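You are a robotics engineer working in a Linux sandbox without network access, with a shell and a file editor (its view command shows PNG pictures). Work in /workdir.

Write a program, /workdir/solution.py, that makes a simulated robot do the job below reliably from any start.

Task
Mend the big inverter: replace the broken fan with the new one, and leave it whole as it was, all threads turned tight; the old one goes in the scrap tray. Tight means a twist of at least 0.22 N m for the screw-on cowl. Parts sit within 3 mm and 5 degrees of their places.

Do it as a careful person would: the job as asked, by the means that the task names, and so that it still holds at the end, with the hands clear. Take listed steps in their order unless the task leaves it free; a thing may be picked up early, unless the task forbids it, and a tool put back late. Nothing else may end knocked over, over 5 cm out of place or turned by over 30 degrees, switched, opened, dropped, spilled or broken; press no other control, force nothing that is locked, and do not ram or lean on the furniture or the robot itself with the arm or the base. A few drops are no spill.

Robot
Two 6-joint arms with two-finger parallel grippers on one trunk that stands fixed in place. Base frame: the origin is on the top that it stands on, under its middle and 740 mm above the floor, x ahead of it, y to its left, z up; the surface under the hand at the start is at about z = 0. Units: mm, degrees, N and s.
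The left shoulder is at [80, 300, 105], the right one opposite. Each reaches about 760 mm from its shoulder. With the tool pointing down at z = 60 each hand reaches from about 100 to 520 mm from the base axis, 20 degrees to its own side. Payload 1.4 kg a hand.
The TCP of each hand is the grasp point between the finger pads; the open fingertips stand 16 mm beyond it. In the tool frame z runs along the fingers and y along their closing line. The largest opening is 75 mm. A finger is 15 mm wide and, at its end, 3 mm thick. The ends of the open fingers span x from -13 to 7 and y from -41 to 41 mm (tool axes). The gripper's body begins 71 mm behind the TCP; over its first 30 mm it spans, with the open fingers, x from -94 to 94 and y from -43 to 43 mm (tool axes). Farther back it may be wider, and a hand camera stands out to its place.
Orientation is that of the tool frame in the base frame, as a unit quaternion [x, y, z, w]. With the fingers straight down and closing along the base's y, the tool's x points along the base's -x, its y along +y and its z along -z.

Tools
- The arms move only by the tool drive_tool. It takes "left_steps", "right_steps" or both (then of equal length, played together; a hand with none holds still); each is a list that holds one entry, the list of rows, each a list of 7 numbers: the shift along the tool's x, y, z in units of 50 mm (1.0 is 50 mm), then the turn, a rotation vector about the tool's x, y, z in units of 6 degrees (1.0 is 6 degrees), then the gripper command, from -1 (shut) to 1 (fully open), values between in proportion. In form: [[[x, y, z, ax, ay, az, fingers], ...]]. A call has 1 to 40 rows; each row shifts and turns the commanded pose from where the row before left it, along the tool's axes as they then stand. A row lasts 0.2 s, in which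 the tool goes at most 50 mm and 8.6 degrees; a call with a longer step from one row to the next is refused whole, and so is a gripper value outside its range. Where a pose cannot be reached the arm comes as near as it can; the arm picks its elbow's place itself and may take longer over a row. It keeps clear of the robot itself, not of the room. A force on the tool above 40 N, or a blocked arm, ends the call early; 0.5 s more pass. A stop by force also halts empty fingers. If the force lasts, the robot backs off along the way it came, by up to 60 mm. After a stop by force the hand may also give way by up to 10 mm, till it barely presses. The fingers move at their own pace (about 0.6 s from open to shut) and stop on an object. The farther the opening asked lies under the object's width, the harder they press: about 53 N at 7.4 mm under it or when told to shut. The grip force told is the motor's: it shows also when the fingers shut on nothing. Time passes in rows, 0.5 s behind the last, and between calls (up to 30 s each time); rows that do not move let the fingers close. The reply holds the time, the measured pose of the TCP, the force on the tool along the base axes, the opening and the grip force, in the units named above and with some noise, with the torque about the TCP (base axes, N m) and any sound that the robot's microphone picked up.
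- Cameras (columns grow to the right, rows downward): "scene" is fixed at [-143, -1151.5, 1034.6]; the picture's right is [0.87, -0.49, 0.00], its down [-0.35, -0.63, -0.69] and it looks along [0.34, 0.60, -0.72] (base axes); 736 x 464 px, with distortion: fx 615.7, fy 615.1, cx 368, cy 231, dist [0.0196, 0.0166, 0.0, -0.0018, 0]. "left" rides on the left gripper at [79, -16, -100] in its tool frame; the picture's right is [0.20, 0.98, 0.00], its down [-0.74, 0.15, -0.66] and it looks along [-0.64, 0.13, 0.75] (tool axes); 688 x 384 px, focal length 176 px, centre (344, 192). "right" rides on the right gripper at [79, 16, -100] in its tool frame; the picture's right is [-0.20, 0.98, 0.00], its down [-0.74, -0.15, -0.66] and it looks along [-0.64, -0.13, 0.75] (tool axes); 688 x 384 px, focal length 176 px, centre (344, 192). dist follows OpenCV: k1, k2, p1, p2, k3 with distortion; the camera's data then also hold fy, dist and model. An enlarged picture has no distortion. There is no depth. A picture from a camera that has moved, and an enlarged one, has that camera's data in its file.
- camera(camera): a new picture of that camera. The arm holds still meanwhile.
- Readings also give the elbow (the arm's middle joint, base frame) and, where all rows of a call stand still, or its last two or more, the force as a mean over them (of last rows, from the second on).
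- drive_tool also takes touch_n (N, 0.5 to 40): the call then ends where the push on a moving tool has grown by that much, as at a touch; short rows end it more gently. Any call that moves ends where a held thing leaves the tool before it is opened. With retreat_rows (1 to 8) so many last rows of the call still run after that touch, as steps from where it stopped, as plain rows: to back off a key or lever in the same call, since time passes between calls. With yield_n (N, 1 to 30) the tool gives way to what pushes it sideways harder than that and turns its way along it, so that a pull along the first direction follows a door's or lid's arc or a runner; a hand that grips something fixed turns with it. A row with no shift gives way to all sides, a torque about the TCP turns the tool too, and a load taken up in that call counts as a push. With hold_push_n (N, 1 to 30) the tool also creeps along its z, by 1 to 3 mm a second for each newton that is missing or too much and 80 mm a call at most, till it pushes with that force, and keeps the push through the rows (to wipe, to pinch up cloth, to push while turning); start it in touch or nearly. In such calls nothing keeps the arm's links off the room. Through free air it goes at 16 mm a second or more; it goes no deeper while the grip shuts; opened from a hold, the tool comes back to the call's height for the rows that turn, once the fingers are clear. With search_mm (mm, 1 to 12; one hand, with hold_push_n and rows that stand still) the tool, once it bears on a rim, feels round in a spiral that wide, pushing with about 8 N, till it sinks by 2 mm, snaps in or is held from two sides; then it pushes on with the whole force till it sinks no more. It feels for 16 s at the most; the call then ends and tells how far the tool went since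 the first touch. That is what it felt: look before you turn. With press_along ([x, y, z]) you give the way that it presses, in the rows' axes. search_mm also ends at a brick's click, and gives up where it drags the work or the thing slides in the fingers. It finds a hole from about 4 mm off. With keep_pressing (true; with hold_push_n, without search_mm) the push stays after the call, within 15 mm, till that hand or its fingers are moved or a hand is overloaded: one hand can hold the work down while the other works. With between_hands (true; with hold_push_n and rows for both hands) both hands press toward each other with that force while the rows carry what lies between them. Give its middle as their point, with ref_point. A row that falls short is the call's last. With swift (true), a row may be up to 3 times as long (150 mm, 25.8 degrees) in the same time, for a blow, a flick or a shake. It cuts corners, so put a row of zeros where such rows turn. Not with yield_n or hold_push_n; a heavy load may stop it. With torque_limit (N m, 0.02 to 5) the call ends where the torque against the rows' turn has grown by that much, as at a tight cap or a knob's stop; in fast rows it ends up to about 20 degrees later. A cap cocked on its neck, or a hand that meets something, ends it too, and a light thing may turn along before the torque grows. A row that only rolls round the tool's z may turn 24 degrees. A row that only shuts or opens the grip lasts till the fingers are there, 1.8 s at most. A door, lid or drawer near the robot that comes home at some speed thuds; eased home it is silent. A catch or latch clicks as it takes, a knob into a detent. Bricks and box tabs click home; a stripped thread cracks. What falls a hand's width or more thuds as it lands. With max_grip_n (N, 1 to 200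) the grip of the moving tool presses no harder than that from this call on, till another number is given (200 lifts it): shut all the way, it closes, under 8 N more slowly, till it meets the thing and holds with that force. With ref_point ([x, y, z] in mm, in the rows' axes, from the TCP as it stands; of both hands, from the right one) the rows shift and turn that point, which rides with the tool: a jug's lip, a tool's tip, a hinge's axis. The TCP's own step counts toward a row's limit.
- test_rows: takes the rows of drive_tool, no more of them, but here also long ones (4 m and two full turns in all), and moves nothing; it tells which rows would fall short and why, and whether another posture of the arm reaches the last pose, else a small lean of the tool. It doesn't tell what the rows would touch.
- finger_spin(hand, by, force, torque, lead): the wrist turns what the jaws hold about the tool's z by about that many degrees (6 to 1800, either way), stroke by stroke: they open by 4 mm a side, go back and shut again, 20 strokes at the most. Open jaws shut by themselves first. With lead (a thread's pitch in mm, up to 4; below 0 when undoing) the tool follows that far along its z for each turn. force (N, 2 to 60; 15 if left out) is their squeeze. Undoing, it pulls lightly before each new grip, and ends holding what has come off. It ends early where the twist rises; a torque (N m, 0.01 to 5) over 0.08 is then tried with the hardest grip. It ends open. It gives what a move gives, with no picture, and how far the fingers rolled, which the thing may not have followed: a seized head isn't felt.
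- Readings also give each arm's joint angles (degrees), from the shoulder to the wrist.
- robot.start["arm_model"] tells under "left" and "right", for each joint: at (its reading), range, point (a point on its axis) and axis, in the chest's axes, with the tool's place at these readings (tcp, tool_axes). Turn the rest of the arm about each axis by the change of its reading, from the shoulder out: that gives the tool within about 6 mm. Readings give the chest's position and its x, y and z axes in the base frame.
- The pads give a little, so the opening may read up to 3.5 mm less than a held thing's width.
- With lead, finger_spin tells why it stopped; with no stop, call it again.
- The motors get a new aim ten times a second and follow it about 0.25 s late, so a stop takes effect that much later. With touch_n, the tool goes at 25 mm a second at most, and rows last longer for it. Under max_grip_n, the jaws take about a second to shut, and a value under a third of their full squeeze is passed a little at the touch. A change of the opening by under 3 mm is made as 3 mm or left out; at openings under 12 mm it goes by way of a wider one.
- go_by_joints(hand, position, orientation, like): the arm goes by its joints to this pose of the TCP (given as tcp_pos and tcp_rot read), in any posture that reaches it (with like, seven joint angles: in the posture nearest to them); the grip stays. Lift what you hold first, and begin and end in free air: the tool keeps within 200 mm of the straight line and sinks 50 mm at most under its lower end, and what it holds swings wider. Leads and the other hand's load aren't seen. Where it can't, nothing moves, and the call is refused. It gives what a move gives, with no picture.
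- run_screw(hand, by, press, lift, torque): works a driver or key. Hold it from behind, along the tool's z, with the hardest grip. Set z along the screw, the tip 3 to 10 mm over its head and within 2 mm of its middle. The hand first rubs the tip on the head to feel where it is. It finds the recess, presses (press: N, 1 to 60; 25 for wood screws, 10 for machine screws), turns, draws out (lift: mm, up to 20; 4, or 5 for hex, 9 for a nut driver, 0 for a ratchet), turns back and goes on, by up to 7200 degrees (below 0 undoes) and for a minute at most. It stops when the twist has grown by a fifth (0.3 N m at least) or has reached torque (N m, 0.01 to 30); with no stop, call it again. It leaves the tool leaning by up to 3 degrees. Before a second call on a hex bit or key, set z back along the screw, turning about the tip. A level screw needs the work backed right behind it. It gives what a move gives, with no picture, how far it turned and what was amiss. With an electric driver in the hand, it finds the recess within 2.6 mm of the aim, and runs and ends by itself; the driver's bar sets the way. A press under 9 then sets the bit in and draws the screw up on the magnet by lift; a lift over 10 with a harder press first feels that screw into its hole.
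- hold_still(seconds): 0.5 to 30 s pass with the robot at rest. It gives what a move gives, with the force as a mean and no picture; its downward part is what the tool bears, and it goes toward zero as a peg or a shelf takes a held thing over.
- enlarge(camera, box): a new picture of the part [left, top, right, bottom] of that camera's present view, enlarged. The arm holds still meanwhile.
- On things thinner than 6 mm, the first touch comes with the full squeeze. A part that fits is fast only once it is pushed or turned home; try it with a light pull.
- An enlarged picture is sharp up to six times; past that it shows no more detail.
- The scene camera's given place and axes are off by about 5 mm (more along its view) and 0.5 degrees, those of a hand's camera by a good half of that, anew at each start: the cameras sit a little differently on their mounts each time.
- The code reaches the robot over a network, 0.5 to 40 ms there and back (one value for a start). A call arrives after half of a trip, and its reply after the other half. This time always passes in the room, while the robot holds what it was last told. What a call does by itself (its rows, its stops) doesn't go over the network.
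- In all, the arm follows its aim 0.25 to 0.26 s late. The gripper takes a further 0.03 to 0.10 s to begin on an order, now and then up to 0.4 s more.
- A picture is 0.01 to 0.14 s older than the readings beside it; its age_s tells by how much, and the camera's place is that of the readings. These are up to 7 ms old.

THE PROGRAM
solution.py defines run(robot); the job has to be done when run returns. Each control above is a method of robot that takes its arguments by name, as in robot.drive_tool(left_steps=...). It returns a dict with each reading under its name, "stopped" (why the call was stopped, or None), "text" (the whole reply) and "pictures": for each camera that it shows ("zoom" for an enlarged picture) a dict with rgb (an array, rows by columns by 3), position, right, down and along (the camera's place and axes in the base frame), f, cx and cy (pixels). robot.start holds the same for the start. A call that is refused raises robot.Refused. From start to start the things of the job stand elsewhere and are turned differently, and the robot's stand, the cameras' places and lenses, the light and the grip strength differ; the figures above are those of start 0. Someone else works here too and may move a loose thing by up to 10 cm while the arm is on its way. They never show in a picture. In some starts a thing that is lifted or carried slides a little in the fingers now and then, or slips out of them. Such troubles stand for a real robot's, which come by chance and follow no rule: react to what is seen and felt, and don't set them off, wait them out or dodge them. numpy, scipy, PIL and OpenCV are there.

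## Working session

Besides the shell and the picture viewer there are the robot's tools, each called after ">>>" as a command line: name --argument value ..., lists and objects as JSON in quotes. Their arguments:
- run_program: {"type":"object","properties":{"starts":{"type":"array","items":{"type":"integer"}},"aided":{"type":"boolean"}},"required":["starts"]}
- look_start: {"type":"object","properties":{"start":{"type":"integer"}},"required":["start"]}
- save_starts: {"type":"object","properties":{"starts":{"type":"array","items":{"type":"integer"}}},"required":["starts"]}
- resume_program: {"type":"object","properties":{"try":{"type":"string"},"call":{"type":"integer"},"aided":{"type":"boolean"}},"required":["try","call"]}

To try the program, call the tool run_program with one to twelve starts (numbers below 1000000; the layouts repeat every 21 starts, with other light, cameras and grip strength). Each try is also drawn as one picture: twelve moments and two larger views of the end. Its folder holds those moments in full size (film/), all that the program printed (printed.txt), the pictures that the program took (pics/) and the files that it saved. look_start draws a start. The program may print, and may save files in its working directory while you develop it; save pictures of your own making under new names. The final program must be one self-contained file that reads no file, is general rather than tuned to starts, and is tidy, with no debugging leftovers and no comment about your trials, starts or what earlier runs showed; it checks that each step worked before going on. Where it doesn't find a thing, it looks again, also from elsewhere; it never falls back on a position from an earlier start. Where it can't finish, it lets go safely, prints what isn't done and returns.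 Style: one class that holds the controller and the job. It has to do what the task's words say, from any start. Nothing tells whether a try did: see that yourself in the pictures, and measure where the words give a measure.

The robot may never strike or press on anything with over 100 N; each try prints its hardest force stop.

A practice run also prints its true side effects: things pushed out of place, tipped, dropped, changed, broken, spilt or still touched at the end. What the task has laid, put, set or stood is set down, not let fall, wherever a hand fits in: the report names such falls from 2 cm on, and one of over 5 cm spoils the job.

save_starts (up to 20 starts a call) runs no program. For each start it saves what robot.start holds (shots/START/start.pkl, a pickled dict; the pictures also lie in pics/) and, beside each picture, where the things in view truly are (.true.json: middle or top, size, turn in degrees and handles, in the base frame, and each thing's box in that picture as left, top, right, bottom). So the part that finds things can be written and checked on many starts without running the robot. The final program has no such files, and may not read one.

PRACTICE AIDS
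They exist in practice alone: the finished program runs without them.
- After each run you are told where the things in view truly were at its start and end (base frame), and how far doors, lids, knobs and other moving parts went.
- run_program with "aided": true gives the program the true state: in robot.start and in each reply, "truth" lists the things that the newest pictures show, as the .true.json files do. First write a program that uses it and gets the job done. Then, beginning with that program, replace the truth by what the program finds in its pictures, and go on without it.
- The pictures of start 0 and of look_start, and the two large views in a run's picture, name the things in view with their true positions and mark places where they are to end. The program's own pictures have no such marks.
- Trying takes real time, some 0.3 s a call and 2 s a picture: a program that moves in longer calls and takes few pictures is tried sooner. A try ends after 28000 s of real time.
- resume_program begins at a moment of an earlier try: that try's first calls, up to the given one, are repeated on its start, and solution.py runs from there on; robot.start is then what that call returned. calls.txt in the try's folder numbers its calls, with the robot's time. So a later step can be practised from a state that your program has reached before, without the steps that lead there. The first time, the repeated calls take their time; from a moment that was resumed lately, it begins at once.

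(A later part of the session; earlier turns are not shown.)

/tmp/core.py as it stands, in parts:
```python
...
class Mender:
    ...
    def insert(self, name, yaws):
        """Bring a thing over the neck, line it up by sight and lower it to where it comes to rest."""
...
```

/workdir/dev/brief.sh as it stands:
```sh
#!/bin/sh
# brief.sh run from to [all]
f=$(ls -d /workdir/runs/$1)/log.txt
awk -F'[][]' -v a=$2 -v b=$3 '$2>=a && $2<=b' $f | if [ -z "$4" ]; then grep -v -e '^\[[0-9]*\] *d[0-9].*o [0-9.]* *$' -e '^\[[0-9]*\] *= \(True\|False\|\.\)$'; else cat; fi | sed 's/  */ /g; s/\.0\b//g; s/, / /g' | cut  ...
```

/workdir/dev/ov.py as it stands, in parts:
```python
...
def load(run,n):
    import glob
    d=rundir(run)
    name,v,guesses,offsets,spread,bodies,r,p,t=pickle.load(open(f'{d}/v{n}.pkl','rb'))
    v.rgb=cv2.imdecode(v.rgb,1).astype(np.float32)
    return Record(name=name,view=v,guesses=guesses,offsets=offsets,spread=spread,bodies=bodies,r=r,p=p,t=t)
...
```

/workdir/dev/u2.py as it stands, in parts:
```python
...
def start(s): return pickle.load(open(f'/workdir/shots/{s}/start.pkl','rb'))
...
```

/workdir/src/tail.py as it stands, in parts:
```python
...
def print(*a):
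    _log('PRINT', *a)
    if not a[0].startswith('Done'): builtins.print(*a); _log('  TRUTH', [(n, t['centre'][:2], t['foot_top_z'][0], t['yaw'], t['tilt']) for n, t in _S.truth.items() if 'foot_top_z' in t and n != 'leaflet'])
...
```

```bash
cd /workdir; dev/brief.sh 026_start48 350 445 | cut -c1-170; dev/brief.sh 026_start48 446 462 all
```

```text
[351] look right new fan 25
[352] t59 new fan OK [221.6 -56.3 30.6] lean 90 axis [ 0.7 0.7 -0. ] truth ([225 -60 30] 90)
[352] PRINT Setback: the new fan slipped out of the hand.
[352] TRUTH [('big inverter' [344 -263] 0 -73 0) ('new fan' [225 -60] 0 -46 90) ('screw-on cowl' [426 -508] 0 -119 0) ('scrap tray' [257 -532] 0 -81 0) ('dust filter' [20
[352] insert new fan ((0 0) (180 0))
[352] fetch new fan .
[352] plan new fan ((<358.9 -304 57.6 y-72.5 l0.3> 0) (<358.9 -304 57.6 y107.5 l0.3> 0))
[352] = (right grip(w25 c25 phi90) <236.2 -43.2 30 y150 l90>)
[353] approach right <216.1 -62 66.6 y134.5 l0.5> [ 0.3 -0.1 32. ]
[357] look right new fan 22
[358] t60 new fan OK [221.3 -56.3 30.4] lean 90 axis [ 0.7 0.7 -0. ] truth ([225 -60 30] 90)
[358] lower right <216 -61.8 66.5 y134.7 l0.6>
[364] = 0.40
[364] clasp right new fan grip(w25 c25 phi90)
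[367] check_load right
[368] v61 new fan FAIL <205.4 -65.9 76.7 y134.4 l89.8> 1.00 13 ('slid' array([-3.3 0.  2.3 0.1 8.5 -0. ])) truth ([226 -57] 47 -46 90)
[368] = <236.2 -43.2 30 y150 l90>
[368] set_down right <236.2 -43.2 30 y150 l90>
[368] approach right <229.6 -53.8 65 y-30 l0.2> [ 0. 0. 72.]
[371] check_load right
[372] v62 new fan FAIL <236.6 -43.9 99.6 y-28.9 l89.9> 0.92 12 ('slid' array([-2.1 0.  1.9 -0.  4.6 0.1])) truth ([227 -63] 70 151 90)
[372] put right <236.2 -43.2 30 y150 l90>
[372] lower right <229.6 -53.8 65 y-30 l0.2> 14
[385] d2 <228.5 -53.2 66.1 y-30.2 l0.5> e [-1. 0.6 3.7 0.2 0.4 -0.3] F [-0.8 -2.3 -0.3] Tz 0.04 o 24 STOP row 2 the force on the tool changed by as muc 
[386] d3 <228.4 -52.8 65.9 y-30.2 l0.6> e [-0.7 0.7 9.2 0.3 0.3 -0.4] F [-1.9 -2.2 -0.6] Tz -0.04 o 24 STOP row 3 the force on the tool changed by as muc 
[387] d4 <228.3 -52.8 65.9 y-30.2 l0.6> e [-1.4 1. 14.8 0.4 0.1 -0.1] F [-2.9 -3.6 -0.8] Tz 0.02 o 24 STOP row 3 the force on the tool changed by as muc 
[387] = 0.89
[389] look right new fan
[390] t63 new fan OK [224.2 -59.9 31.8] lean 90 axis [-0.5 -0.9 0. ] truth ([227 -62 30] 90)
[390] fetch new fan .
[390] plan new fan ((<358.9 -304 57.6 y-72.5 l0.3> 0) (<358.9 -304 57.6 y107.5 l0.3> 0))
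[390] = (right grip(w60 c20 phi45) <180 -254.1 0 y-150 l0>)
[391] approach right <223 -62.1 42.4 y58.9 l44.9> [-11.3 -19.6 22.7]
[395] look right new fan 22
[396] t64 new fan OK [225.5 -58.1 33.1] lean 90 axis [-0.5 -0.9 0. ] truth ([227 -62 30] 90)
[397] lower right <224.2 -60.3 43.7 y58.4 l44.9>
[402] = 0.08
[402] clasp right new fan grip(w60 c20 phi45)
[405] check_load right
[406] v65 new fan OK <239.9 -37.4 87.1 y-31.3 l85.6> 0.79 77 ('slid' array([-0.  0.2 -0.9 -0.4 -3.6 -0.3])) truth ([231 -58] 52 149 91)
[406] = <180 -254.1 0 y-150 l0>
[406] set_down right <180 -254.1 0 y-150 l0>
[406] approach right <226.1 -60.8 41.8 y59.6 l41.7> [ 0. 0. 72.]
[410] check_load right
[411] v66 new fan OK <236 -44.7 101.2 y150.1 l89.2> 0.78 76 ('slid' array([ 0.  0.1 0.  -0.2 0.  -0.2])) truth ([227 -66] 67 150 86)
[411] put right <236.2 -43.2 30 y150 l90>
[411] lower right <226.1 -60.8 41.8 y59.4 l41.7> 14
[425] d3 <232.5 -49.3 44.4 y59.4 l45.4> e [ 7. 11.6 10.3 3.3 -1.7 0. ] F [1.5 1.2 0.3] Tz 0 o 59.5 STOP row 3 the force on the tool changed by as muc 
[426] d5 <233.3 -48.6 44.3 y59.3 l45.9> e [ 7.5 12.5 15.9 3.7 -2. 0. ] F [-3.6 -1.9 -0.4] Tz 0 o 59.5 STOP row 5 the force on the tool changed by as muc 
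[426] = 2.50
[428] look right new fan
[429] t67 new fan OK [234. -47.4 32.9] lean 90 axis [-0.5 -0.9 0. ] truth ([237 -51 30] 90)
[429] fetch new fan .
[429] plan new fan ((<358.9 -304 57.6 y-72.5 l0.3> 0) (<358.9 -304 57.6 y107.5 l0.3> 0))
[429] = (right grip(w60 c20 phi45) <180 -254.1 0 y-150 l0>)
[430] approach right <232.7 -49.6 43.5 y59 l44.7> [-11.6 -19.3 22.7]
[435] look right new fan 22
[436] t68 new fan OK [235.1 -46.8 32.7] lean 90 axis [-0.5 -0.9 0. ] truth ([237 -51 30] 90)
[437] lower right <233.7 -49 43.3 y58.5 l44.8>
[442] = -0.96
[442] clasp right new fan grip(w60 c20 phi45)
[445] check_load right
[446] v69 new fan OK <248.9 -24.8 87.6 y-31 l85.2> 0.77 74 ('slid' array([-1.2 0.3 -1.8 -0.9 -4.6 -0.4])) truth ([240 -45] 53 149 91)
[446] = <180 -254.1 0 y-150 l0>
[446] set_down right <180 -254.1 0 y-150 l0>
[446] approach right <225.9 -61.1 39.5 y59.4 l40.5> [ 0. 0. 72.]
[448] d2 <238.8 -40.4 110.6 y57.8 l45.7> e [ 0.8 2.7 -1. 0.3 -0.2 -0.1] F [0.7 -0.7 -3.8] Tz 0.08 o 60.2 
[449] d2 <225.7 -59.2 110.5 y58.2 l40.8> e [ 0.7 1.3 -1. 0.6 0.3 -0.7] F [-0.8 0.3 -4.1] Tz -0.06 o 59.2 
[449] = True
[449] check_load right
[450] v70 new fan FAIL <235.1 -42.8 83.8 y149.7 l88> 0.44 45 ('slid' array([12.7 0.3 11.9 -0.1 2.3 -0.4])) truth ([227 -64] 46 148 88)
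[450] put right <236.2 -43.2 30 y150 l90>
[450] lower right <225.9 -61.1 39.5 y59.4 l40.5> 14
[451] d2 <225.1 -60.9 106.4 y59.1 l40.1> e [-0.7 0.1 1.6 -0.2 0.3 -0.2] F [-0.2 0.2 2.2] Tz -0.04 o 59.2 
[452] d2 <225.3 -64 97.6 y59.1 l39.7> e [-0.6 -3. -1.5 -0.6 0.4 -0.3] F [2.4 2.5 0.6] Tz -0.06 o 59.2 
[453] d2 <226.3 -61.9 93.1 y59.6 l40.5> e [-0.1 -0.5 -0.4 -0. -0. 0.2] F [-0.2 0.7 -0.8] Tz -0.05 o 59.2 
[454] d2 <226.1 -60.8 89.2 y59.7 l40.3> e [-0.6 0.9 1.3 -0.2 0.1 0.4] F [0.3 0.2 1.7] Tz 0 o 59.2 
[455] d2 <225.5 -61 82.3 y59.8 l40.6> e [-0.2 -0. 0.1 0.1 -0. 0.4] F [-0.1 -0.6 1.7] Tz 0 o 59.2 
[456] d2 <224.8 -60.4 75.6 y60.1 l40.5> e [-0.8 0.5 -0.9 -0.2 -0.2 0.4] F [1.3 -0.5 2.1] Tz 0.1 o 59.2 
[457] d2 <227 -59.6 71.5 y59.9 l40.6> e [ 2.1 0.7 0.6 0. -0.1 0. ] F [-0.9 -0.7 3] Tz 0.06 o 59.2 
[458] d2 <226.2 -61 65 y59.7 l40.6> e [ 0.1 0.3 -0.2 0.1 -0.1 0.2] F [-0.5 0 2.9] Tz 0.06 o 59.2 
[459] d2 <228.6 -57.2 63.8 y59.1 l42> e [ 2.7 4. 4.1 1.2 -0.8 -0.3] F [-0.6 -1.5 6.5] Tz 0.05 o 59.2 
[460] d3 <230.8 -52.7 64.3 y59.2 l43.3> e [ 5. 8.6 10. 2.6 -1.2 -0. ] F [-1.2 -3.6 -1.6] Tz 0.01 o 59.2 STOP row 3 the force on the tool changed by as muc 
[461] d5 <230.8 -52.5 64.2 y59.2 l43.5> e [ 4.8 9. 15.6 2.7 -1.4 -0. ] F [0.5 -1 1.6] Tz 0.02 o 59.2 STOP row 4 the force on the tool changed by as muc 
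[461] = 24.67
[462] d4 <230.5 -52.3 86.7 y59.1 l43.4> e [-0.9 0.7 -2.5 -0.1 0.1 0.1] F [0.6 -0.4 -4.8] Tz 0.03 o 59.2 
[462] PRINT Setback: something is in the way of the new fan.
[462] TRUTH [('big inverter' [344 -263] 0 -73 0) ('new fan' [232 -56] 22 148 91) ('screw-on cowl' [426 -508] 0 -119 0) ('scrap tray' [257 -532] 0 -81 0) ('dust filter' [206 -381] 0 -60 0) ('
[462] insert new fan ((0 0) (180 0))
[462] set_down right
[462] approach right <129.9 37.8 39.5 y89.4 l40.5> [ 0. 0. 72.]
```

```bash
cd /workdir; dev/brief.sh 026_start49 262 478 | grep -v -e 'lower' -e 'check_load' -e '\] = [-0-9.]*$' -e 'STOP row' -e '\] look' -e '\] plan' | cut -c1-165
```

```text
[263] INJECT old fan edge
[265] find_fallen right
[267] search old fan
[268] study old fan [ 282.9 -211.3 80.7]
[272] t45 old fan OK [ 284.8 -221. 95.8] lean 118 axis [ 0. -0.9 -0.5] truth ([283 -223 94] 118)
[275] t46 old fan OK [ 282.8 -221.4 97.9] lean 119 axis [ 0. -0.9 -0.5] truth ([283 -223 94] 118)
[275] PRINT Setback: the old fan slipped out of the hand.
[275] TRUTH [('big inverter' [323 -196] 0 -158 0) ('new fan' [133 89] 0 -63 0) ('screw-on cowl' [255 -16] 0 -118 0) ('scrap tray' [210 -457] 0 -124 0) ('dust filter'
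[275] fetch old fan .
[275] = (right grip(w25 c25 phi90) <136.2 -0.4 30 y-30 l90>)
[276] approach right <263.8 -229.8 127.6 y-4.8 l32.6> [-20. -13. 21.4]
[281] t47 old fan OK [ 284.6 -222.7 96.7] lean 118 axis [ 0. -0.9 -0.5] truth ([283 -223 94] 118)
[287] clasp right old fan grip(w25 c25 phi90)
[291] v48 old fan FAIL <299.9 -200.4 151.1 y149.9 l61.4> 0.77 10 ('slid' array([ -8.8 -0.  8.7 -0.  -11.8 0.7])) truth ([289 -222] 97 162 119)
[291] = <136.2 -0.4 30 y-30 l90>
[291] set_down right <136.2 -0.4 30 y-30 l90>
[291] approach right <132.9 -13 63 y-30 l25> [ 0. 0. 72.]
[296] v49 old fan FAIL <133.8 -2.4 92.6 y-31.5 l88.2> 0.77 10 ('slid' array([-4.2 0.  10.3 -0.  -0.4 0.3])) truth ([120 -24] 69 150 89)
[296] put right <136.2 -0.4 30 y-30 l90>
[313] t50 old fan OK [124.9 -18.6 33.8] lean 88 axis [-0.5 -0.9 0. ] truth ([124 -22 30] 90)
[313] fetch old fan .
[313] = (right grip(w60 c20 phi45) <130 -211.3 0 y30 l0>)
[314] approach right <123.8 -20.5 44.5 y59.5 l42.7> [-11. -18.7 23.5]
[314] = (right grip(w60 c20 phi75) <136.2 -50.4 30 y-30 l90>)
[315] approach right <127.3 -14.6 48.1 y59.5 l12.7> [-3.5 -6.1 31.2]
[322] t51 old fan OK [124.7 -15.2 34.3] lean 91 axis [-0.5 -0.9 -0. ] truth ([124 -22 30] 90)
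[329] clasp right old fan grip(w60 c20 phi75)
[333] v52 old fan OK <136.3 8.2 82.6 y149.5 l88.8> 0.85 71 ('slid' array([-0.1 0.4 0.4 -0.1 1.  -0.7])) truth ([124 -16] 47 151 91)
[333] = <136.2 -50.4 30 y-30 l90>
[333] set_down right <136.2 -50.4 30 y-30 l90>
[333] approach right <128.5 -64.4 44.1 y59.2 l16.2> [ 0. 0. 72.]
[340] v53 old fan FAIL <137.2 -49.9 97.6 y150.4 l86.1> 0.63 51 ('slid' array([-0.7 0.2 3.9 -0.4 -4.4 0.2])) truth ([126 -75] 67 152 89)
[340] put right <136.2 -50.4 30 y-30 l90>
[357] t54 old fan OK [125.7 -71. 34.8] lean 91 axis [-0.5 -0.9 -0. ] truth ([126 -77 30] 90)
[357] fetch old fan .
[357] = (right grip(w60 c20 phi45) <130 -211.3 0 y30 l0>)
[358] approach right <124.4 -73.4 45.4 y59.3 l45.6> [-11.4 -19.8 22.4]
[359] test right hand would fall short: row 17 18 20 21 22 (row 17: the arm would meet the robot's body; short by 4 mm and 0 degrees; no clear posture reaches the la
[359] = (right grip(w60 c20 phi90) <140.8 -55 30 y-60 l90>)
[360] approach right <129.7 -64.3 49.9 y59.7 l0.8> [ 0. -0.4 32. ]
[366] t55 old fan OK [126.2 -69.7 32.4] lean 91 axis [-0.5 -0.9 -0. ] truth ([126 -77 30] 90)
[372] clasp right old fan grip(w60 c20 phi90)
[376] v56 old fan OK <138 -46 79.6 y149.7 l88.7> 0.90 65 ('slid' array([ 0.  0.2 -0.1 0.2 0.6 0.5])) truth ([128 -70] 45 151 91)
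[376] = <140.8 -55 30 y-60 l90>
[376] set_down right <140.8 -55 30 y-60 l90>
[376] approach right <130.3 -61.4 44.2 y30.5 l0.8> [ 0. 0. 72.]
[381] v57 old fan OK <140.6 -54.7 100.9 y-60.9 l90> 0.88 63 ('slid' array([-0.1 -0.  0.1 0.1 0.  0. ])) truth ([121 -71] 68 121 90)
[381] put right <140.8 -55 30 y-60 l90>
[398] t58 old fan OK [122.2 -68.8 34.4] lean 90 axis [-0.9 -0.5 -0. ] truth ([122 -74 30] 90)
[398] fetch old fan .
[398] = (right grip(w36 c19 phi45) <130 -61.3 0 y180 l0>)
[399] approach right <103.1 -79.8 41.4 y-150.1 l45.2> [-27.7 -16. -0.1]
[399] = (right grip(w60 c20 phi45) <130 -211.3 0 y30 l0>)
[400] approach right <119.9 -70.1 45 y29.9 l45.2> [-19.7 -11.4 22.6]
[406] t59 old fan OK [121.2 -66.6 34.2] lean 90 axis [-0.9 -0.5 0. ] truth ([122 -74 30] 90)
[412] clasp right old fan grip(w60 c20 phi45)
[416] v60 old fan OK <138.5 -50.4 84.3 y120.2 l89.4> 0.71 48 ('slid' array([-0.2 0.2 -0.5 0.  -0.6 -0.2])) truth ([120 -68] 48 122 90)
[416] = <130 -211.3 0 y30 l0>
[416] set_down right <130 -211.3 0 y30 l0>
[416] approach right <121.3 -66.6 39.6 y29.7 l44.3> [ 0. 0. 72.]
[421] v61 old fan OK <141.6 -55.2 99.5 y120.3 l89.3> 0.74 59 ('slid' array([-1.  -0.3 2.  -0.1 -1.4 0.2])) truth ([122 -73] 65 122 89)
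[421] put right <140.8 -55 30 y-60 l90>
[437] t62 old fan OK [126.3 -58.6 35.1] lean 90 axis [-0.9 -0.5 0. ] truth ([127 -66 30] 90)
[437] fetch old fan .
[437] = (right grip(w60 c20 phi45) <130 -211.3 0 y30 l0>)
[438] approach right <124.2 -60.1 45.7 y27.3 l44.8> [-19.5 -11.3 22.7]
[444] t63 old fan OK [126.5 -57.7 34.1] lean 89 axis [-0.9 -0.5 0. ] truth ([127 -66 30] 90)
[451] clasp right old fan grip(w60 c20 phi45)
[455] v64 old fan FAIL <142.6 -40.6 87.4 y119.7 l88.9> 0.57 47 ('slid' array([-0.5 0.1 -0.8 0.3 -2.3 -0.4])) truth ([124 -58] 52 121 90)
[455] = <130 -211.3 0 y30 l0>
[455] set_down right <130 -211.3 0 y30 l0>
[455] approach right <124.9 -202.5 23.7 y120 l45.1> [ 0. 0. 72.]
[455] approach right <121.2 -206.2 23.7 y150 l45.1> [ 0. 0. 72.]
[455] approach right <119.9 -111.3 23.7 y180 l45.1> [ 0. 0. 72.]
[455] approach right <396.2 43.8 23.7 y150 l45.1> [ 0. 0. 72.]
[455] approach right <349.9 -495 23.7 y-120 l45.1> [ 0. 0. 72.]
[461] v65 old fan OK <357.8 -485.9 70 y151 l2.7> 0.95 63 ('slid' array([-0.5 0.1 -0.3 0.3 -1.1 -0.4])) truth ([360 -483] 66 -28 3)
[461] put right <355 -486.3 0 y150 l0>
[475] PRINT Setback: something is in the way of the old fan.
[475] TRUTH [('big inverter' [323 -196] 0 -158 0) ('new fan' [133 89] 0 -63 0) ('screw-on cowl' [255 -16] 0 -118 0) ('scrap tray' [210 -457] 0 -124 0) ('dust filter'
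[475] approach right <200 -466 27.7 y-125.7 l46.2> [ 0. 0. 45.]
```

```bash
cd /workdir; dev/brief.sh 026_start49 461 506 all | cut -c1-175 | head -70
```

```text
[461] v65 old fan OK <357.8 -485.9 70 y151 l2.7> 0.95 63 ('slid' array([-0.5 0.1 -0.3 0.3 -1.1 -0.4])) truth ([360 -483] 66 -28 3)
[461] put right <355 -486.3 0 y150 l0>
[461] lower right <349.9 -494.9 23.7 y-120.6 l46.2> 14
[462] d2 <351.3 -496 86.5 y-119.4 l45.6> e [ 0.8 -1.8 -1.8 -1. -0.3 0.3] F [-0.9 1.7 0.3] Tz 0 o 59.4 
[463] d2 <349.9 -494.5 82.9 y-120.6 l46> e [ 0.1 0.4 0.2 -0. 0.4 0.3] F [-1.1 1.3 1.3] Tz 0.01 o 59.4 
[464] d2 <346.5 -493.8 76.8 y-121.9 l46.2> e [-3.1 1.1 -0. 0.5 0.7 -0.4] F [0 -0.7 -0.1] Tz 0.04 o 59.4 
[465] d2 <347.8 -495.9 71.2 y-121.6 l46.1> e [-1.4 -0.2 -0.2 0.2 0.6 -0.2] F [1.1 -2.1 0.8] Tz 0.04 o 59.4 STOP row 2 the force on the tool changed by as muc 
[466] d2 <349.2 -496.3 67.9 y-121.3 l46> e [-0.1 -0.4 2.1 -0. 0.4 0.1] F [-0.7 1.2 1.7] Tz -0.02 o 59.4 
[467] d2 <349.7 -494.2 59.7 y-120.9 l46> e [-0.1 0.7 -0.4 -0. 0.4 0.1] F [-0.4 0.2 0.8] Tz 0.03 o 59.4 
[468] d2 <351.2 -495.2 53.5 y-120.7 l46.2> e [ 0.9 -0.9 -1. 0. 0. -0.2] F [0.1 0.3 1.2] Tz 0.04 o 59.4 
[469] d2 <350.4 -493.6 48.6 y-120.7 l46.3> e [ 0.6 1.3 -0.4 0.1 0. -0.2] F [-0.1 -0.5 1.5] Tz 0.01 o 59.4 
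[470] d2 <350.9 -494.3 43.6 y-120.8 l46.4> e [ 0.4 -0.1 0.2 0.1 -0. -0.2] F [-1.9 4.3 0.4] Tz 0 o 59.4 
[471] d2 <349.7 -494.3 39.5 y-120.7 l46.4> e [-0.4 0.3 1.8 0.2 -0.1 -0.1] F [0.5 -0.2 1.1] Tz -0.01 o 59.4 
[472] d2 <350.2 -495.1 34.4 y-120.4 l46.3> e [ 0.8 0.9 2.1 -0.1 -0.2 0.2] F [0.2 0.2 3.3] Tz 0.19 o 59.4 STOP row 2 the force on the tool changed by as muc 
[473] d2 <350.3 -495.3 34.5 y-120.6 l46.4> e [ 0.3 -0.6 8. 0.1 -0.1 -0.1] F [1 -1.1 1.2] Tz 0.18 o 59.4 STOP row 2 the force on the tool changed by as muc 
[474] d4 <351 -495.8 34.6 y-120.5 l46.5> e [ 1.5 -0.9 13.9 0.2 -0.4 -0.2] F [-2.6 4.5 0.7] Tz -0.05 o 59.4 STOP row 4 the force on the tool changed by as muc 
[474] = 10.88
[475] d4 <351.7 -496.8 54.4 y-120.1 l46.3> e [ 0.4 -1.2 -5.3 -0.3 -0.2 -0. ] F [0.9 -1 -4.4] Tz -0.04 o 59.4 
[475] PRINT Setback: something is in the way of the old fan.
[475] TRUTH [('big inverter' [323 -196] 0 -158 0) ('new fan' [133 89] 0 -63 0) ('screw-on cowl' [255 -16] 0 -118 0) ('scrap tray' [210 -457] 0 -124 0) ('dust filter' [406 -363
[475] approach right <200 -466 27.7 y-125.7 l46.2> [ 0. 0. 45.]
[477] d4 <350.7 -498.3 97.3 y-117.3 l45.4> e [-1.5 -1.9 -7.4 -0.6 0.6 0.1] F [2.4 -4.1 -0.9] Tz 0.02 o 59.4 
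[478] d10 <204.1 -467 102.9 y-120.3 l45.2> e [ 3.1 -1.2 -2.2 -0.1 -0.2 -0.6] F [0.4 -3.1 -1.8] Tz -0.06 o 59.4 
[479] d3 <199.5 -465.2 72.8 y-124.6 l46.5> e [-0.4 1.3 -0.2 -0.2 -0.6 0.4] F [-0.9 -0.3 1] Tz 0 o 59.4 
[479] = True
[479] check_load right
[480] v66 old fan OK <205.7 -457.1 49.3 y145.1 l1> 0.87 58 ('slid' array([ 0.1 0.  -0.  0.  0.4 0.1])) truth ([208 -456] 46 -34 2)
[480] look right tray 20
[481] v67 tray OK <205.3 -458.3 1.4 y54.8 l1.1> 0.98 49 truth ([210 -457] 0 -124 0)
[481] = True
[481] put right <205.4 -458.3 5.4 y144.8 l1.1>
[481] lower right <200 -466.4 29.2 y-126.7 l45.4> 14
[482] d2 <201 -466.6 65.7 y-126.4 l45.3> e [ 1. -0.3 -1.4 -0.3 -0.3 -0.1] F [-0.6 -0.5 1.1] Tz 0 o 59.4 
[483] d2 <200.7 -466.8 61.5 y-126.8 l45.5> e [ 0.1 -1.1 0.2 0.1 -0. -0.3] F [1 0.1 1.2] Tz -0.04 o 59.4 
[484] d2 <200.5 -466.9 54.9 y-126.9 l45.5> e [ 0.2 -0.7 -0.7 0.1 -0. -0.1] F [0.2 0.9 1.9] Tz -0.07 o 59.4 
[485] d2 <200.1 -465.8 50.2 y-126.9 l45.4> e [ 0.1 0.6 0.4 0.1 0.1 -0.1] F [1 0 1.7] Tz -0.11 o 59.4 
[486] d2 <199.6 -465.7 45.6 y-127.2 l45.6> e [-0.4 0.7 1.6 0.4 0.1 -0.1] F [0.6 -0.3 2.8] Tz -0.03 o 59.4 
[487] d2 <200.2 -463.8 46.3 y-127.2 l46.3> e [ 0.9 2.3 8.5 1. -0.5 -0.3] F [0.3 -1.8 -1.7] Tz 0 o 59.4 STOP row 2 the force on the tool changed by as muc 
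[488] d4 <200 -463.8 46.4 y-127.1 l46.7> e [-0. 2.3 14. 1.2 -0.6 -0.2] F [-0.1 -4.3 -0.4] Tz -0.01 o 59.4 STOP row 4 the force on the tool changed by as muc 
[488] = 17.26
[489] d4 <200.4 -466.6 66.7 y-126 l45.7> e [ 0.5 -2. -5.2 -1.4 0.1 0.3] F [-0.3 -0.4 -3.4] Tz 0.01 o 59.4 
[489] PRINT Setback: something is in the way of the old fan.
[489] TRUTH [('big inverter' [323 -196] 0 -158 0) ('new fan' [133 89] 0 -63 0) ('screw-on cowl' [255 -16] 0 -118 0) ('scrap tray' [212 -455] 0 -125 0) ('dust filter' [406 -363
[489] approach right <200 -466.4 29.2 y-126.7 l45.4> [ 0. 0. 45.]
[491] d1 <200.3 -466.9 70.1 y-125.4 l45.1> e [ 0.2 0. -4.1 -0.7 -0.1 0.2] F [-1 -1.5 -2.1] Tz -0.02 o 59.4 
[492] d1 <200.1 -467.4 69.9 y-125.5 l44.6> e [ 0.5 -0.6 -4.3 -1.1 -0.4 0.3] F [-0.7 -0.1 -2.5] Tz -0.01 o 59.4 
[493] d1 <199.4 -466.8 73.7 y-126.5 l44.8> e [-1. -1. -0.3 -0.5 0.1 -0.2] F [-0.4 -0.4 -3.5] Tz 0 o 59.4 
[493] = True
[493] check_load right
[494] v68 old fan OK <204.7 -459.1 49.8 y145.3 l1.4> 0.84 56 ('slid' array([-0.  0.1 -0.  0.1 -0.2 -0.6])) truth ([208 -457] 47 -34 1)
[494] look right tray 20
[495] v69 tray OK <207.8 -456.3 2.2 y-126.2 l1.3> 1.00 51 truth ([212 -455] 0 -125 0)
[495] = True
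[495] put right <207.9 -456.3 6.2 y143.8 l1.3>
[496] d1 <199.3 -464.2 73.8 y-129.1 l45.2> e [-2.4 0.6 0.1 0.4 0.9 0.8] F [0.5 -3.6 -1.7] Tz 0.04 o 59.4 
[497] d1 <200.9 -462.1 74.6 y-129.6 l45.7> e [-0.9 2. 1.3 0.7 0.4 -0.1] F [-0.3 -3.9 -0.9] Tz 0.07 o 59.4 
[497] lower right <202.4 -464.3 30 y-128.7 l45.4> 14
[498] d2 <203.3 -463.7 70.8 y-128.9 l45.3> e [ 0.9 0.7 2. -0. 0.2 -0. ] F [-0.9 0 1.5] Tz 0.09 o 59.4 
[499] d2 <203.1 -462.9 64.2 y-129.1 l45.4> e [-0. 0.9 1.3 0.1 0.2 -0.1] F [0.9 0.2 1.3] Tz 0.06 o 59.4 
[500] d2 <202.9 -464.5 56.7 y-129.3 l45.6> e [ 0.2 -0.5 -0.2 0.3 0.1 -0.3] F [0.4 0.9 0.9] Tz 0.07 o 59.4 
[501] d2 <202.4 -465.3 50.3 y-129.2 l45.7> e [ 0.1 -1. -0.8 0.4 0. -0.2] F [0.7 0.6 1.3] Tz 0.03 o 59.4 
[502] d2 <202.4 -464.9 46.2 y-128.7 l45.3> e [ 0.2 -0.3 0.8 -0.2 -0. -0. ] F [0.2 -0.5 2] Tz 0.03 o 59.4 
[503] d2 <204.5 -462.8 46.3 y-129.4 l46.6> e [ 2.6 1.5 7. 0.8 -1. -0.8] F [-0.2 0.1 -0.9] Tz -0.03 o 59.4 STOP row 2 the force on the tool changed by as muc 
[504] d4 <204.7 -463.3 46.4 y-129.2 l46.9> e [ 1.9 0.4 12.9 1. -1.1 -0.8] F [-0.4 -4.5 0.7] Tz 0.01 o 59.4 STOP row 4 the force on the tool changed by as muc 
[504] = 16.39
[505] d4 <205.3 -466.3 66.3 y-128.2 l46.1> e [ 0.4 -2.6 -5.4 -1.1 -0. 0.1] F [0.2 -0.9 -2.9] Tz -0.03 o 59.4 
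[505] PRINT Setback: something is in the way of the old fan.
[505] TRUTH [('big inverter' [323 -196] 0 -158 0) ('new fan' [133 89] 0 -63 0) ('screw-on cowl' [255 -16] 0 -118 0) ('scrap tray' [216 -452] 0 -126 0) ('dust filter' [406 -363
[505] PRINT Not done: scrap the old fan fit the new fan put the filter back screw the cowl on tight.
[505] TRUTH [('big inverter' [323 -196] 0 -158 0) ('new fan' [133 89] 0 -63 0) ('screw-on cowl' [255 -16] 0 -118 0) ('scrap tray' [216 -452] 0 -126 0) ('dust filter' [406 -363
```

```bash
cd /workdir; dev/brief.sh 026_start50 215 600 | grep -v -e 'lower' -e 'check_load' -e '\] = [-0-9.]*$' -e 'STOP row' -e '\] look' -e '\] plan' -e fetch -e set_down -e '\] = <' | cut -c1-150 | head -70
```

```text
[215] t33 filter OK [265.6 -79.3 88. ] lean 100 axis [-0.9 -0.3 -0.2] truth ([481 -100 17] 180)
[218] t34 filter OK [246.2 -85.9 122.7] lean 124 axis [-0.8 -0.2 -0.6] truth ([481 -100 17] 180)
[218] study filter [488. -96. 0.]
[224] t35 filter OK [480.9 -98.7 29.6] lean 177 axis [ 0. 0. -1.] truth ([481 -100 17] 180)
[230] t36 filter OK [ 480. -100. 23.3] lean 180 axis [-0. -0. -1.] truth ([481 -100 17] 180)
[230] PRINT Setback: the filter slipped out of the hand.
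[230] TRUTH [('big inverter' [243 -153] 0 -78 0) ('new fan' [460 61] 0 -74 0) ('screw-on cowl' [230 -423] 0 -120 0) ('scrap tray' [435 -467] 0 -127 0)
[230] = (right grip(w4 c35 phi155) <238.2 96.2 44.3 y-120 l90>)
[231] approach right <457.7 -63 45.4 y25.7 l24.6> [ 0.2 0.1 32. ]
[238] t37 filter OK [479.8 -99.1 20. ] lean 179 axis [ 0. -0. -1.] truth ([481 -100 17] 180)
[238] = (right grip(w4 c35 phi155) <238.2 96.2 45 y-120 l90>)
[239] approach right <452.4 -65.4 41.6 y33.6 l25.2> [-0.3 0.2 32. ]
[243] t38 filter OK [480.1 -98.7 21.5] lean 180 axis [ 0. -0. -1.] truth ([481 -100 17] 180)
[249] clasp right filter grip(w4 c35 phi155)
[253] v39 filter FAIL <484.8 -96.4 82.3 y91.6 l19.5> 0.00 0 ('slid' array([-10.8 0.  -12.2 0.  -20.  0. ])) truth ([479 -99] 17 -90 175)
[253] approach right <252.1 109.3 84.1 y31.7 l77.8> [ 0. 0. 72.]
[260] v40 filter FAIL <252 93.2 117.5 y48.1 l81.2> 0.00 0 ('slid' array([-10.8 0.  -12.2 0.  -20.  0. ])) truth ([221 107] 55 -120 88)
[260] put right <238.2 96.2 45 y-120 l90>
[278] t41 filter FAIL truth ([158 129 18] 157)
[278] search filter
[279] study filter [230. 101. 0.]
[284] t42 filter FAIL truth ([158 129 18] 157)
[287] t43 filter FAIL truth ([158 129 18] 157)
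[287] study filter [140. 136. 0.]
[291] t44 filter OK [156.1 127.6 26. ] lean 158 axis [ 0.3 -0.2 -0.9] truth ([158 129 18] 157)
[293] t45 filter OK [156.1 128.7 28.7] lean 158 axis [ 0.3 -0.2 -0.9] truth ([158 129 18] 157)
[293] = (right grip(w4 c35 phi155) <238.2 96.2 44.3 y60 l90>)
[294] approach right <115.9 105.7 43 y124.9 l11.6> [-10.3 5.8 29.7]
[298] t46 filter OK [156.7 129.7 25.2] lean 158 axis [ 0.3 -0.2 -0.9] truth ([158 129 18] 157)
[298] = (right grip(w4 c35 phi155) <238.2 96.2 44.3 y60 l90>)
[299] approach right <123.6 100.5 45.2 y137.1 l4.2> [-9.6 7.1 29.7]
[304] t47 filter OK [154.8 127.2 26.3] lean 158 axis [ 0.3 -0.2 -0.9] truth ([158 129 18] 157)
[310] clasp right filter grip(w4 c35 phi155)
[314] v48 filter FAIL <143.8 141.5 88.9 y-70.5 l2.8> 0.00 0 ('slid' array([-10.1 0.  -12.4 0.  -20.  0. ])) truth ([160 134] 12 -87 157)
[314] approach right <250.2 110.3 83.5 y31.5 l77.7> [ 0. 0. 72.]
[319] v49 filter FAIL <254 92.8 114 y-153.3 l79.9> 0.00 0 ('slid' array([-10.1 0.  -12.4 0.  -20.  0. ])) truth ([225 108] 55 -127 92)
[319] put right <238.2 96.2 44.3 y60 l90>
[337] t50 filter OK [161.6 132.5 28.4] lean 65 axis [-0.6 0.7 0.4] truth ([163 132 17] 177)
[337] = (right grip(w19 c25 phi90) <434.8 -157.2 44.3 y30 l90>)
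[338] approach right <165.4 99.7 68 y32.1 l32.9> [ -0.5 -17.4 26.9]
[347] t51 filter OK [158.5 132.6 22.7] lean 179 axis [ 0. 0. -1.] truth ([162 132 17] 180)
[347] = (right grip(w4 c35 phi155) <238.2 96.2 44.3 y-120 l90>)
[348] approach right <115.1 132.5 44.4 y84.2 l25.9> [-0.3 -0.5 32. ]
[354] t52 filter OK [158.9 133.3 22.6] lean 179 axis [ 0. 0. -1.] truth ([162 132 17] 180)
[360] clasp right filter grip(w4 c35 phi155)
[364] v53 filter FAIL <160.1 140.9 86.1 y105.8 l22> 0.00 0 ('slid' array([-10.6 0.  -12.8 0.  -20.  -0. ])) truth ([163 136] 29 158 179)
[364] approach right <250.6 108.6 84.2 y31.7 l77.8> [ 0. 0. 72.]
[371] v54 filter FAIL <254.5 92.1 113.2 y42.8 l80.4> 0.00 0 ('slid' array([-10.6 0.  -12.8 0.  -20.  -0. ])) truth ([225 105] 49 60 90)
[371] put right <238.2 96.2 44.3 y-120 l90>
[389] t55 filter OK [159.2 117.5 26.4] lean 68 axis [-0.6 0.7 0.4] truth ([164 120 17] 180)
[389] = (right grip(w19 c25 phi90) <434.8 -157.2 45 y-150 l90>)
[390] approach right <174 96.3 70.1 y33.1 l32.1> [ 8.4 -8.4 29.7]
[398] t56 filter OK [159.1 118. 26.5] lean 177 axis [-0. 0. -1.] truth ([164 120 17] 180)
[398] = (right grip(w4 c35 phi155) <238.2 96.2 44.3 y60 l90>)
[399] approach right <117.3 107.9 49 y96.1 l27.7> [ 0.6 -1.4 32. ]
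[404] t57 filter OK [160.1 121.9 21.9] lean 179 axis [ 0. 0. -1.] truth ([164 120 17] 180)
[410] clasp right filter grip(w4 c35 phi155)
[414] v58 filter FAIL <159.3 128.9 83.5 y5.1 l22> 0.00 0 ('slid' array([-10.2 0.  -12.6 -0.  -20.  0. ])) truth ([164 125] 27 138 179)
[414] approach right <250.1 109.6 83.8 y31.7 l77.8> [ 0. 0. 72.]
[420] v59 filter FAIL <253.3 91.7 112.8 y-120.3 l80.2> 0.00 0 ('slid' array([-10.2 0.  -12.6 -0.  -20.  0. ])) truth ([225 105] 57 60 91)
[420] put right <238.2 96.2 44.3 y60 l90>
[438] t60 filter OK [241.1 95.5 48.9] lean 65 axis [-0.8 0.4 0.4] truth ([242 93 47] 58)
[438] = (right grip(w17 c7 phi30) None)
[439] approach right <223.9 101.6 61.6 y113.3 l44.5> [-25.2 14.3 13.6]
[440] test right hand would fall short: row 23 (row 23: the arm would meet the other arm; short by 11 mm and 0 degrees; another posture of the arm rea
[440] = (right grip(w17 c7 phi30) None)
[441] approach right <222.4 100.7 59.7 y95.9 l58.6> [-25.2 14.3 13.6]
[449] t61 filter FAIL truth ([177 71 17] 180)
[449] search filter (0 88)
[450] study filter [247.1 92.2 0. ]
```

```bash
cd /workdir; cat dev/rt.py; cat dev/ed.py; cat dev/plans.py | head -40; python3 - <<'E'
import sys,pickle; sys.path.insert(0,'/tmp')
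s=pickle.load(open('shots/0/start.pkl','rb'))
print(s['arm_model']['right']['range'])
E
```

```text
import sys,os; os.environ['OMP_NUM_THREADS']='1'; os.environ['OPENBLAS_NUM_THREADS']='1'; sys.path.insert(0,'/workdir/dev')
from plans import *
ATT={'cowl':[(155,0),(90,None),(180,0)],'filter':[(180,0),(90,None),(157,0)],'new fan':[(90,0),(90,90),(146,90),(127,0),(-1,None)]}
def job(a):
    s,name,k,seed=a; rng=np.random.default_rng(seed); m=mk(s); m.main.calibrated=True; mod=MODELS[name]; tilt,roll=ATT[name][k]; neck=m.poses['inverter'][:3,3]
    m.poses.pop(name,None); pts=np.vstack([p.corners for p in mod.solids])
    if name=='cowl' and tilt==155: roll=90
    for _ in range(3000):
        R=turn(rng.uniform(0,360)*Z)@turn((tilt if tilt>0 else rng.uniform(20,100))*Y)@turn((rng.uniform(0,360) if roll is None else roll)*Z)
        if tilt<0: p=frame(neck+[0,0,90+lean(R)*.08]-R[:3,2]*12.5)@R; break
        p=frame(neck+[*rng.uniform(-260,260,2),-placed(R,pts)[:,2].min()])@R
        if m.clearance(placed(p,pts),m.things()+m.furniture(m.main))>5 and 170<m.distance(m.main,p)<480 and p[0,3]>100 and not m.on_inverter(middle_of(mod,p),20): break
    m.poses[name]=p; m.fallen={name}; out=[]; t0=time.time(); d=m.distance(m.main,p)
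    for _ in range(5):
        try: arm,g,stop=m.plan(name,m.free_spots(name))
        except RuntimeError: return name,k,0,f'{s}/{seed} r{d:.0f} '+' '.join(out)+' NOGRIP',time.time()-t0
        out.append(f'w{g.width}>{0 if stop is None else lean(stop):.0f}')
        if stop is None or lean(stop)<5: return name,k,1,' '.join(out),time.time()-t0
        m.poses[name]=stop
    return name,k,0,f'{s}/{seed} '+' '.join(out),time.time()-t0
if __name__=='__main__':
    from multiprocessing import Pool; from collections import Counter
    N=int(sys.argv[1]); jobs=[(i*2%21,n,k,i*100+k) for n in (sys.argv[2:] or ATT) for k in range(len(ATT[n])) for i in range(N)]
    with Pool(2) as P: res=P.map(job,jobs,1)
    for key in sorted({r[:2] for r in res}):
        R=[r for r in res if r[:2]==key]; print(key[0],ATT[key[0]][key[1]],sum(r[2] for r in R),'/',len(R),f'max {max(r[4] for r in R):.0f}s',dict(Counter(r[3] for r in R if r[2])),[r[3][:34] for r in R if not r[2]][:4])
class F:
    def __init__(s,p): s.p='/workdir/src/'+p; s.s=open(s.p).read()
    def __enter__(s): return s
    def __exit__(s,t,*a):
        if t is None: open(s.p,'w').write(s.s)
    def rep(s,a,b,n=1):
        assert s.s.count(a)>=1,'missing: '+a
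        assert n!=1 or s.s.count(a)==1,'many: '+a
        s.s=s.s.replace(a,b)
    def between(s,a,b,new):
        assert s.s.count(a)==1,'count: '+a
        i=s.s.index(a); j=s.s.index(b,i); s.s=s.s[:i]+new+s.s[j:]
import sys,pickle,json,glob,time; sys.path.insert(0,'/workdir/dev')
from ov import *
def mk(s):
    m=Mender(Record(start=pickle.load(open(f'/workdir/shots/{s}/start.pkl','rb')))); T={}
    for f in glob.glob(f'/workdir/shots/{s}/pics/*.true.json')+glob.glob(f'/workdir/shots/{s}/*.true.json'):
        d=json.load(open(f))
        for t in (d if isinstance(d,list) else d.get('things',d)): T[t['name']]=t
    c=T['screw-on cowl']['centre']; m.poses['inverter']=upright(*c[:2],0,T['big inverter']['yaw'])
    m.main=m.arms[int(c[1]<0)]
    for n in('new fan','tray'): t=T[TN.get(n,n)]; m.poses[n]=upright(*t['centre'][:2],0,t['yaw'])
    for a in m.arms: a.lag=np.zeros(6)
    return m
if __name__=='__main__':
  for s in range(21):
    m=mk(s); out=[str(s)]; t0=time.time()
    for n in('cowl','filter'):
        m.poses[n]=m.poses['inverter']@shift(0,0,MODELS[n].seat); sp=m.free_spots(n); g,i=m.choose(m.main,n,sp,7,m.poses[n],usual_grips(MODELS[n])) or (None,None)
        if g is None: out.append(n+' NONE'); continue
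        m.poses[n]=sp[i][0]; out.append(f'{n} {sp[i][0][0,3]:.0f},{sp[i][0][1,3]:.0f}')
    m.poses['old fan']=m.poses['inverter']@shift(0,0,55)
    for n,goals in(('old fan',m.tray_places()),('new fan',m.seats('new fan',[(0,0),(180,0)]))):
        try:
            a,g,stop=m.plan(n,goals); out.append(f'| {n} {"main" if a is m.main else "OTHER"} tilt{180-lean(g.pose):.0f} {"" if stop is None else "via %.0f,%.0f"%tuple(stop[:2,3])}')
        except RuntimeError as e: out.append(str(e))
    print(*out,f'{time.time()-t0:.1f}s')
[[-148.0, 173.0], [-88.0, 118.0], [0.0, 0.0], [2.0, 175.0], [-88.0, 88.0], [2.0, 178.0], [-118.0, 118.0]]
```

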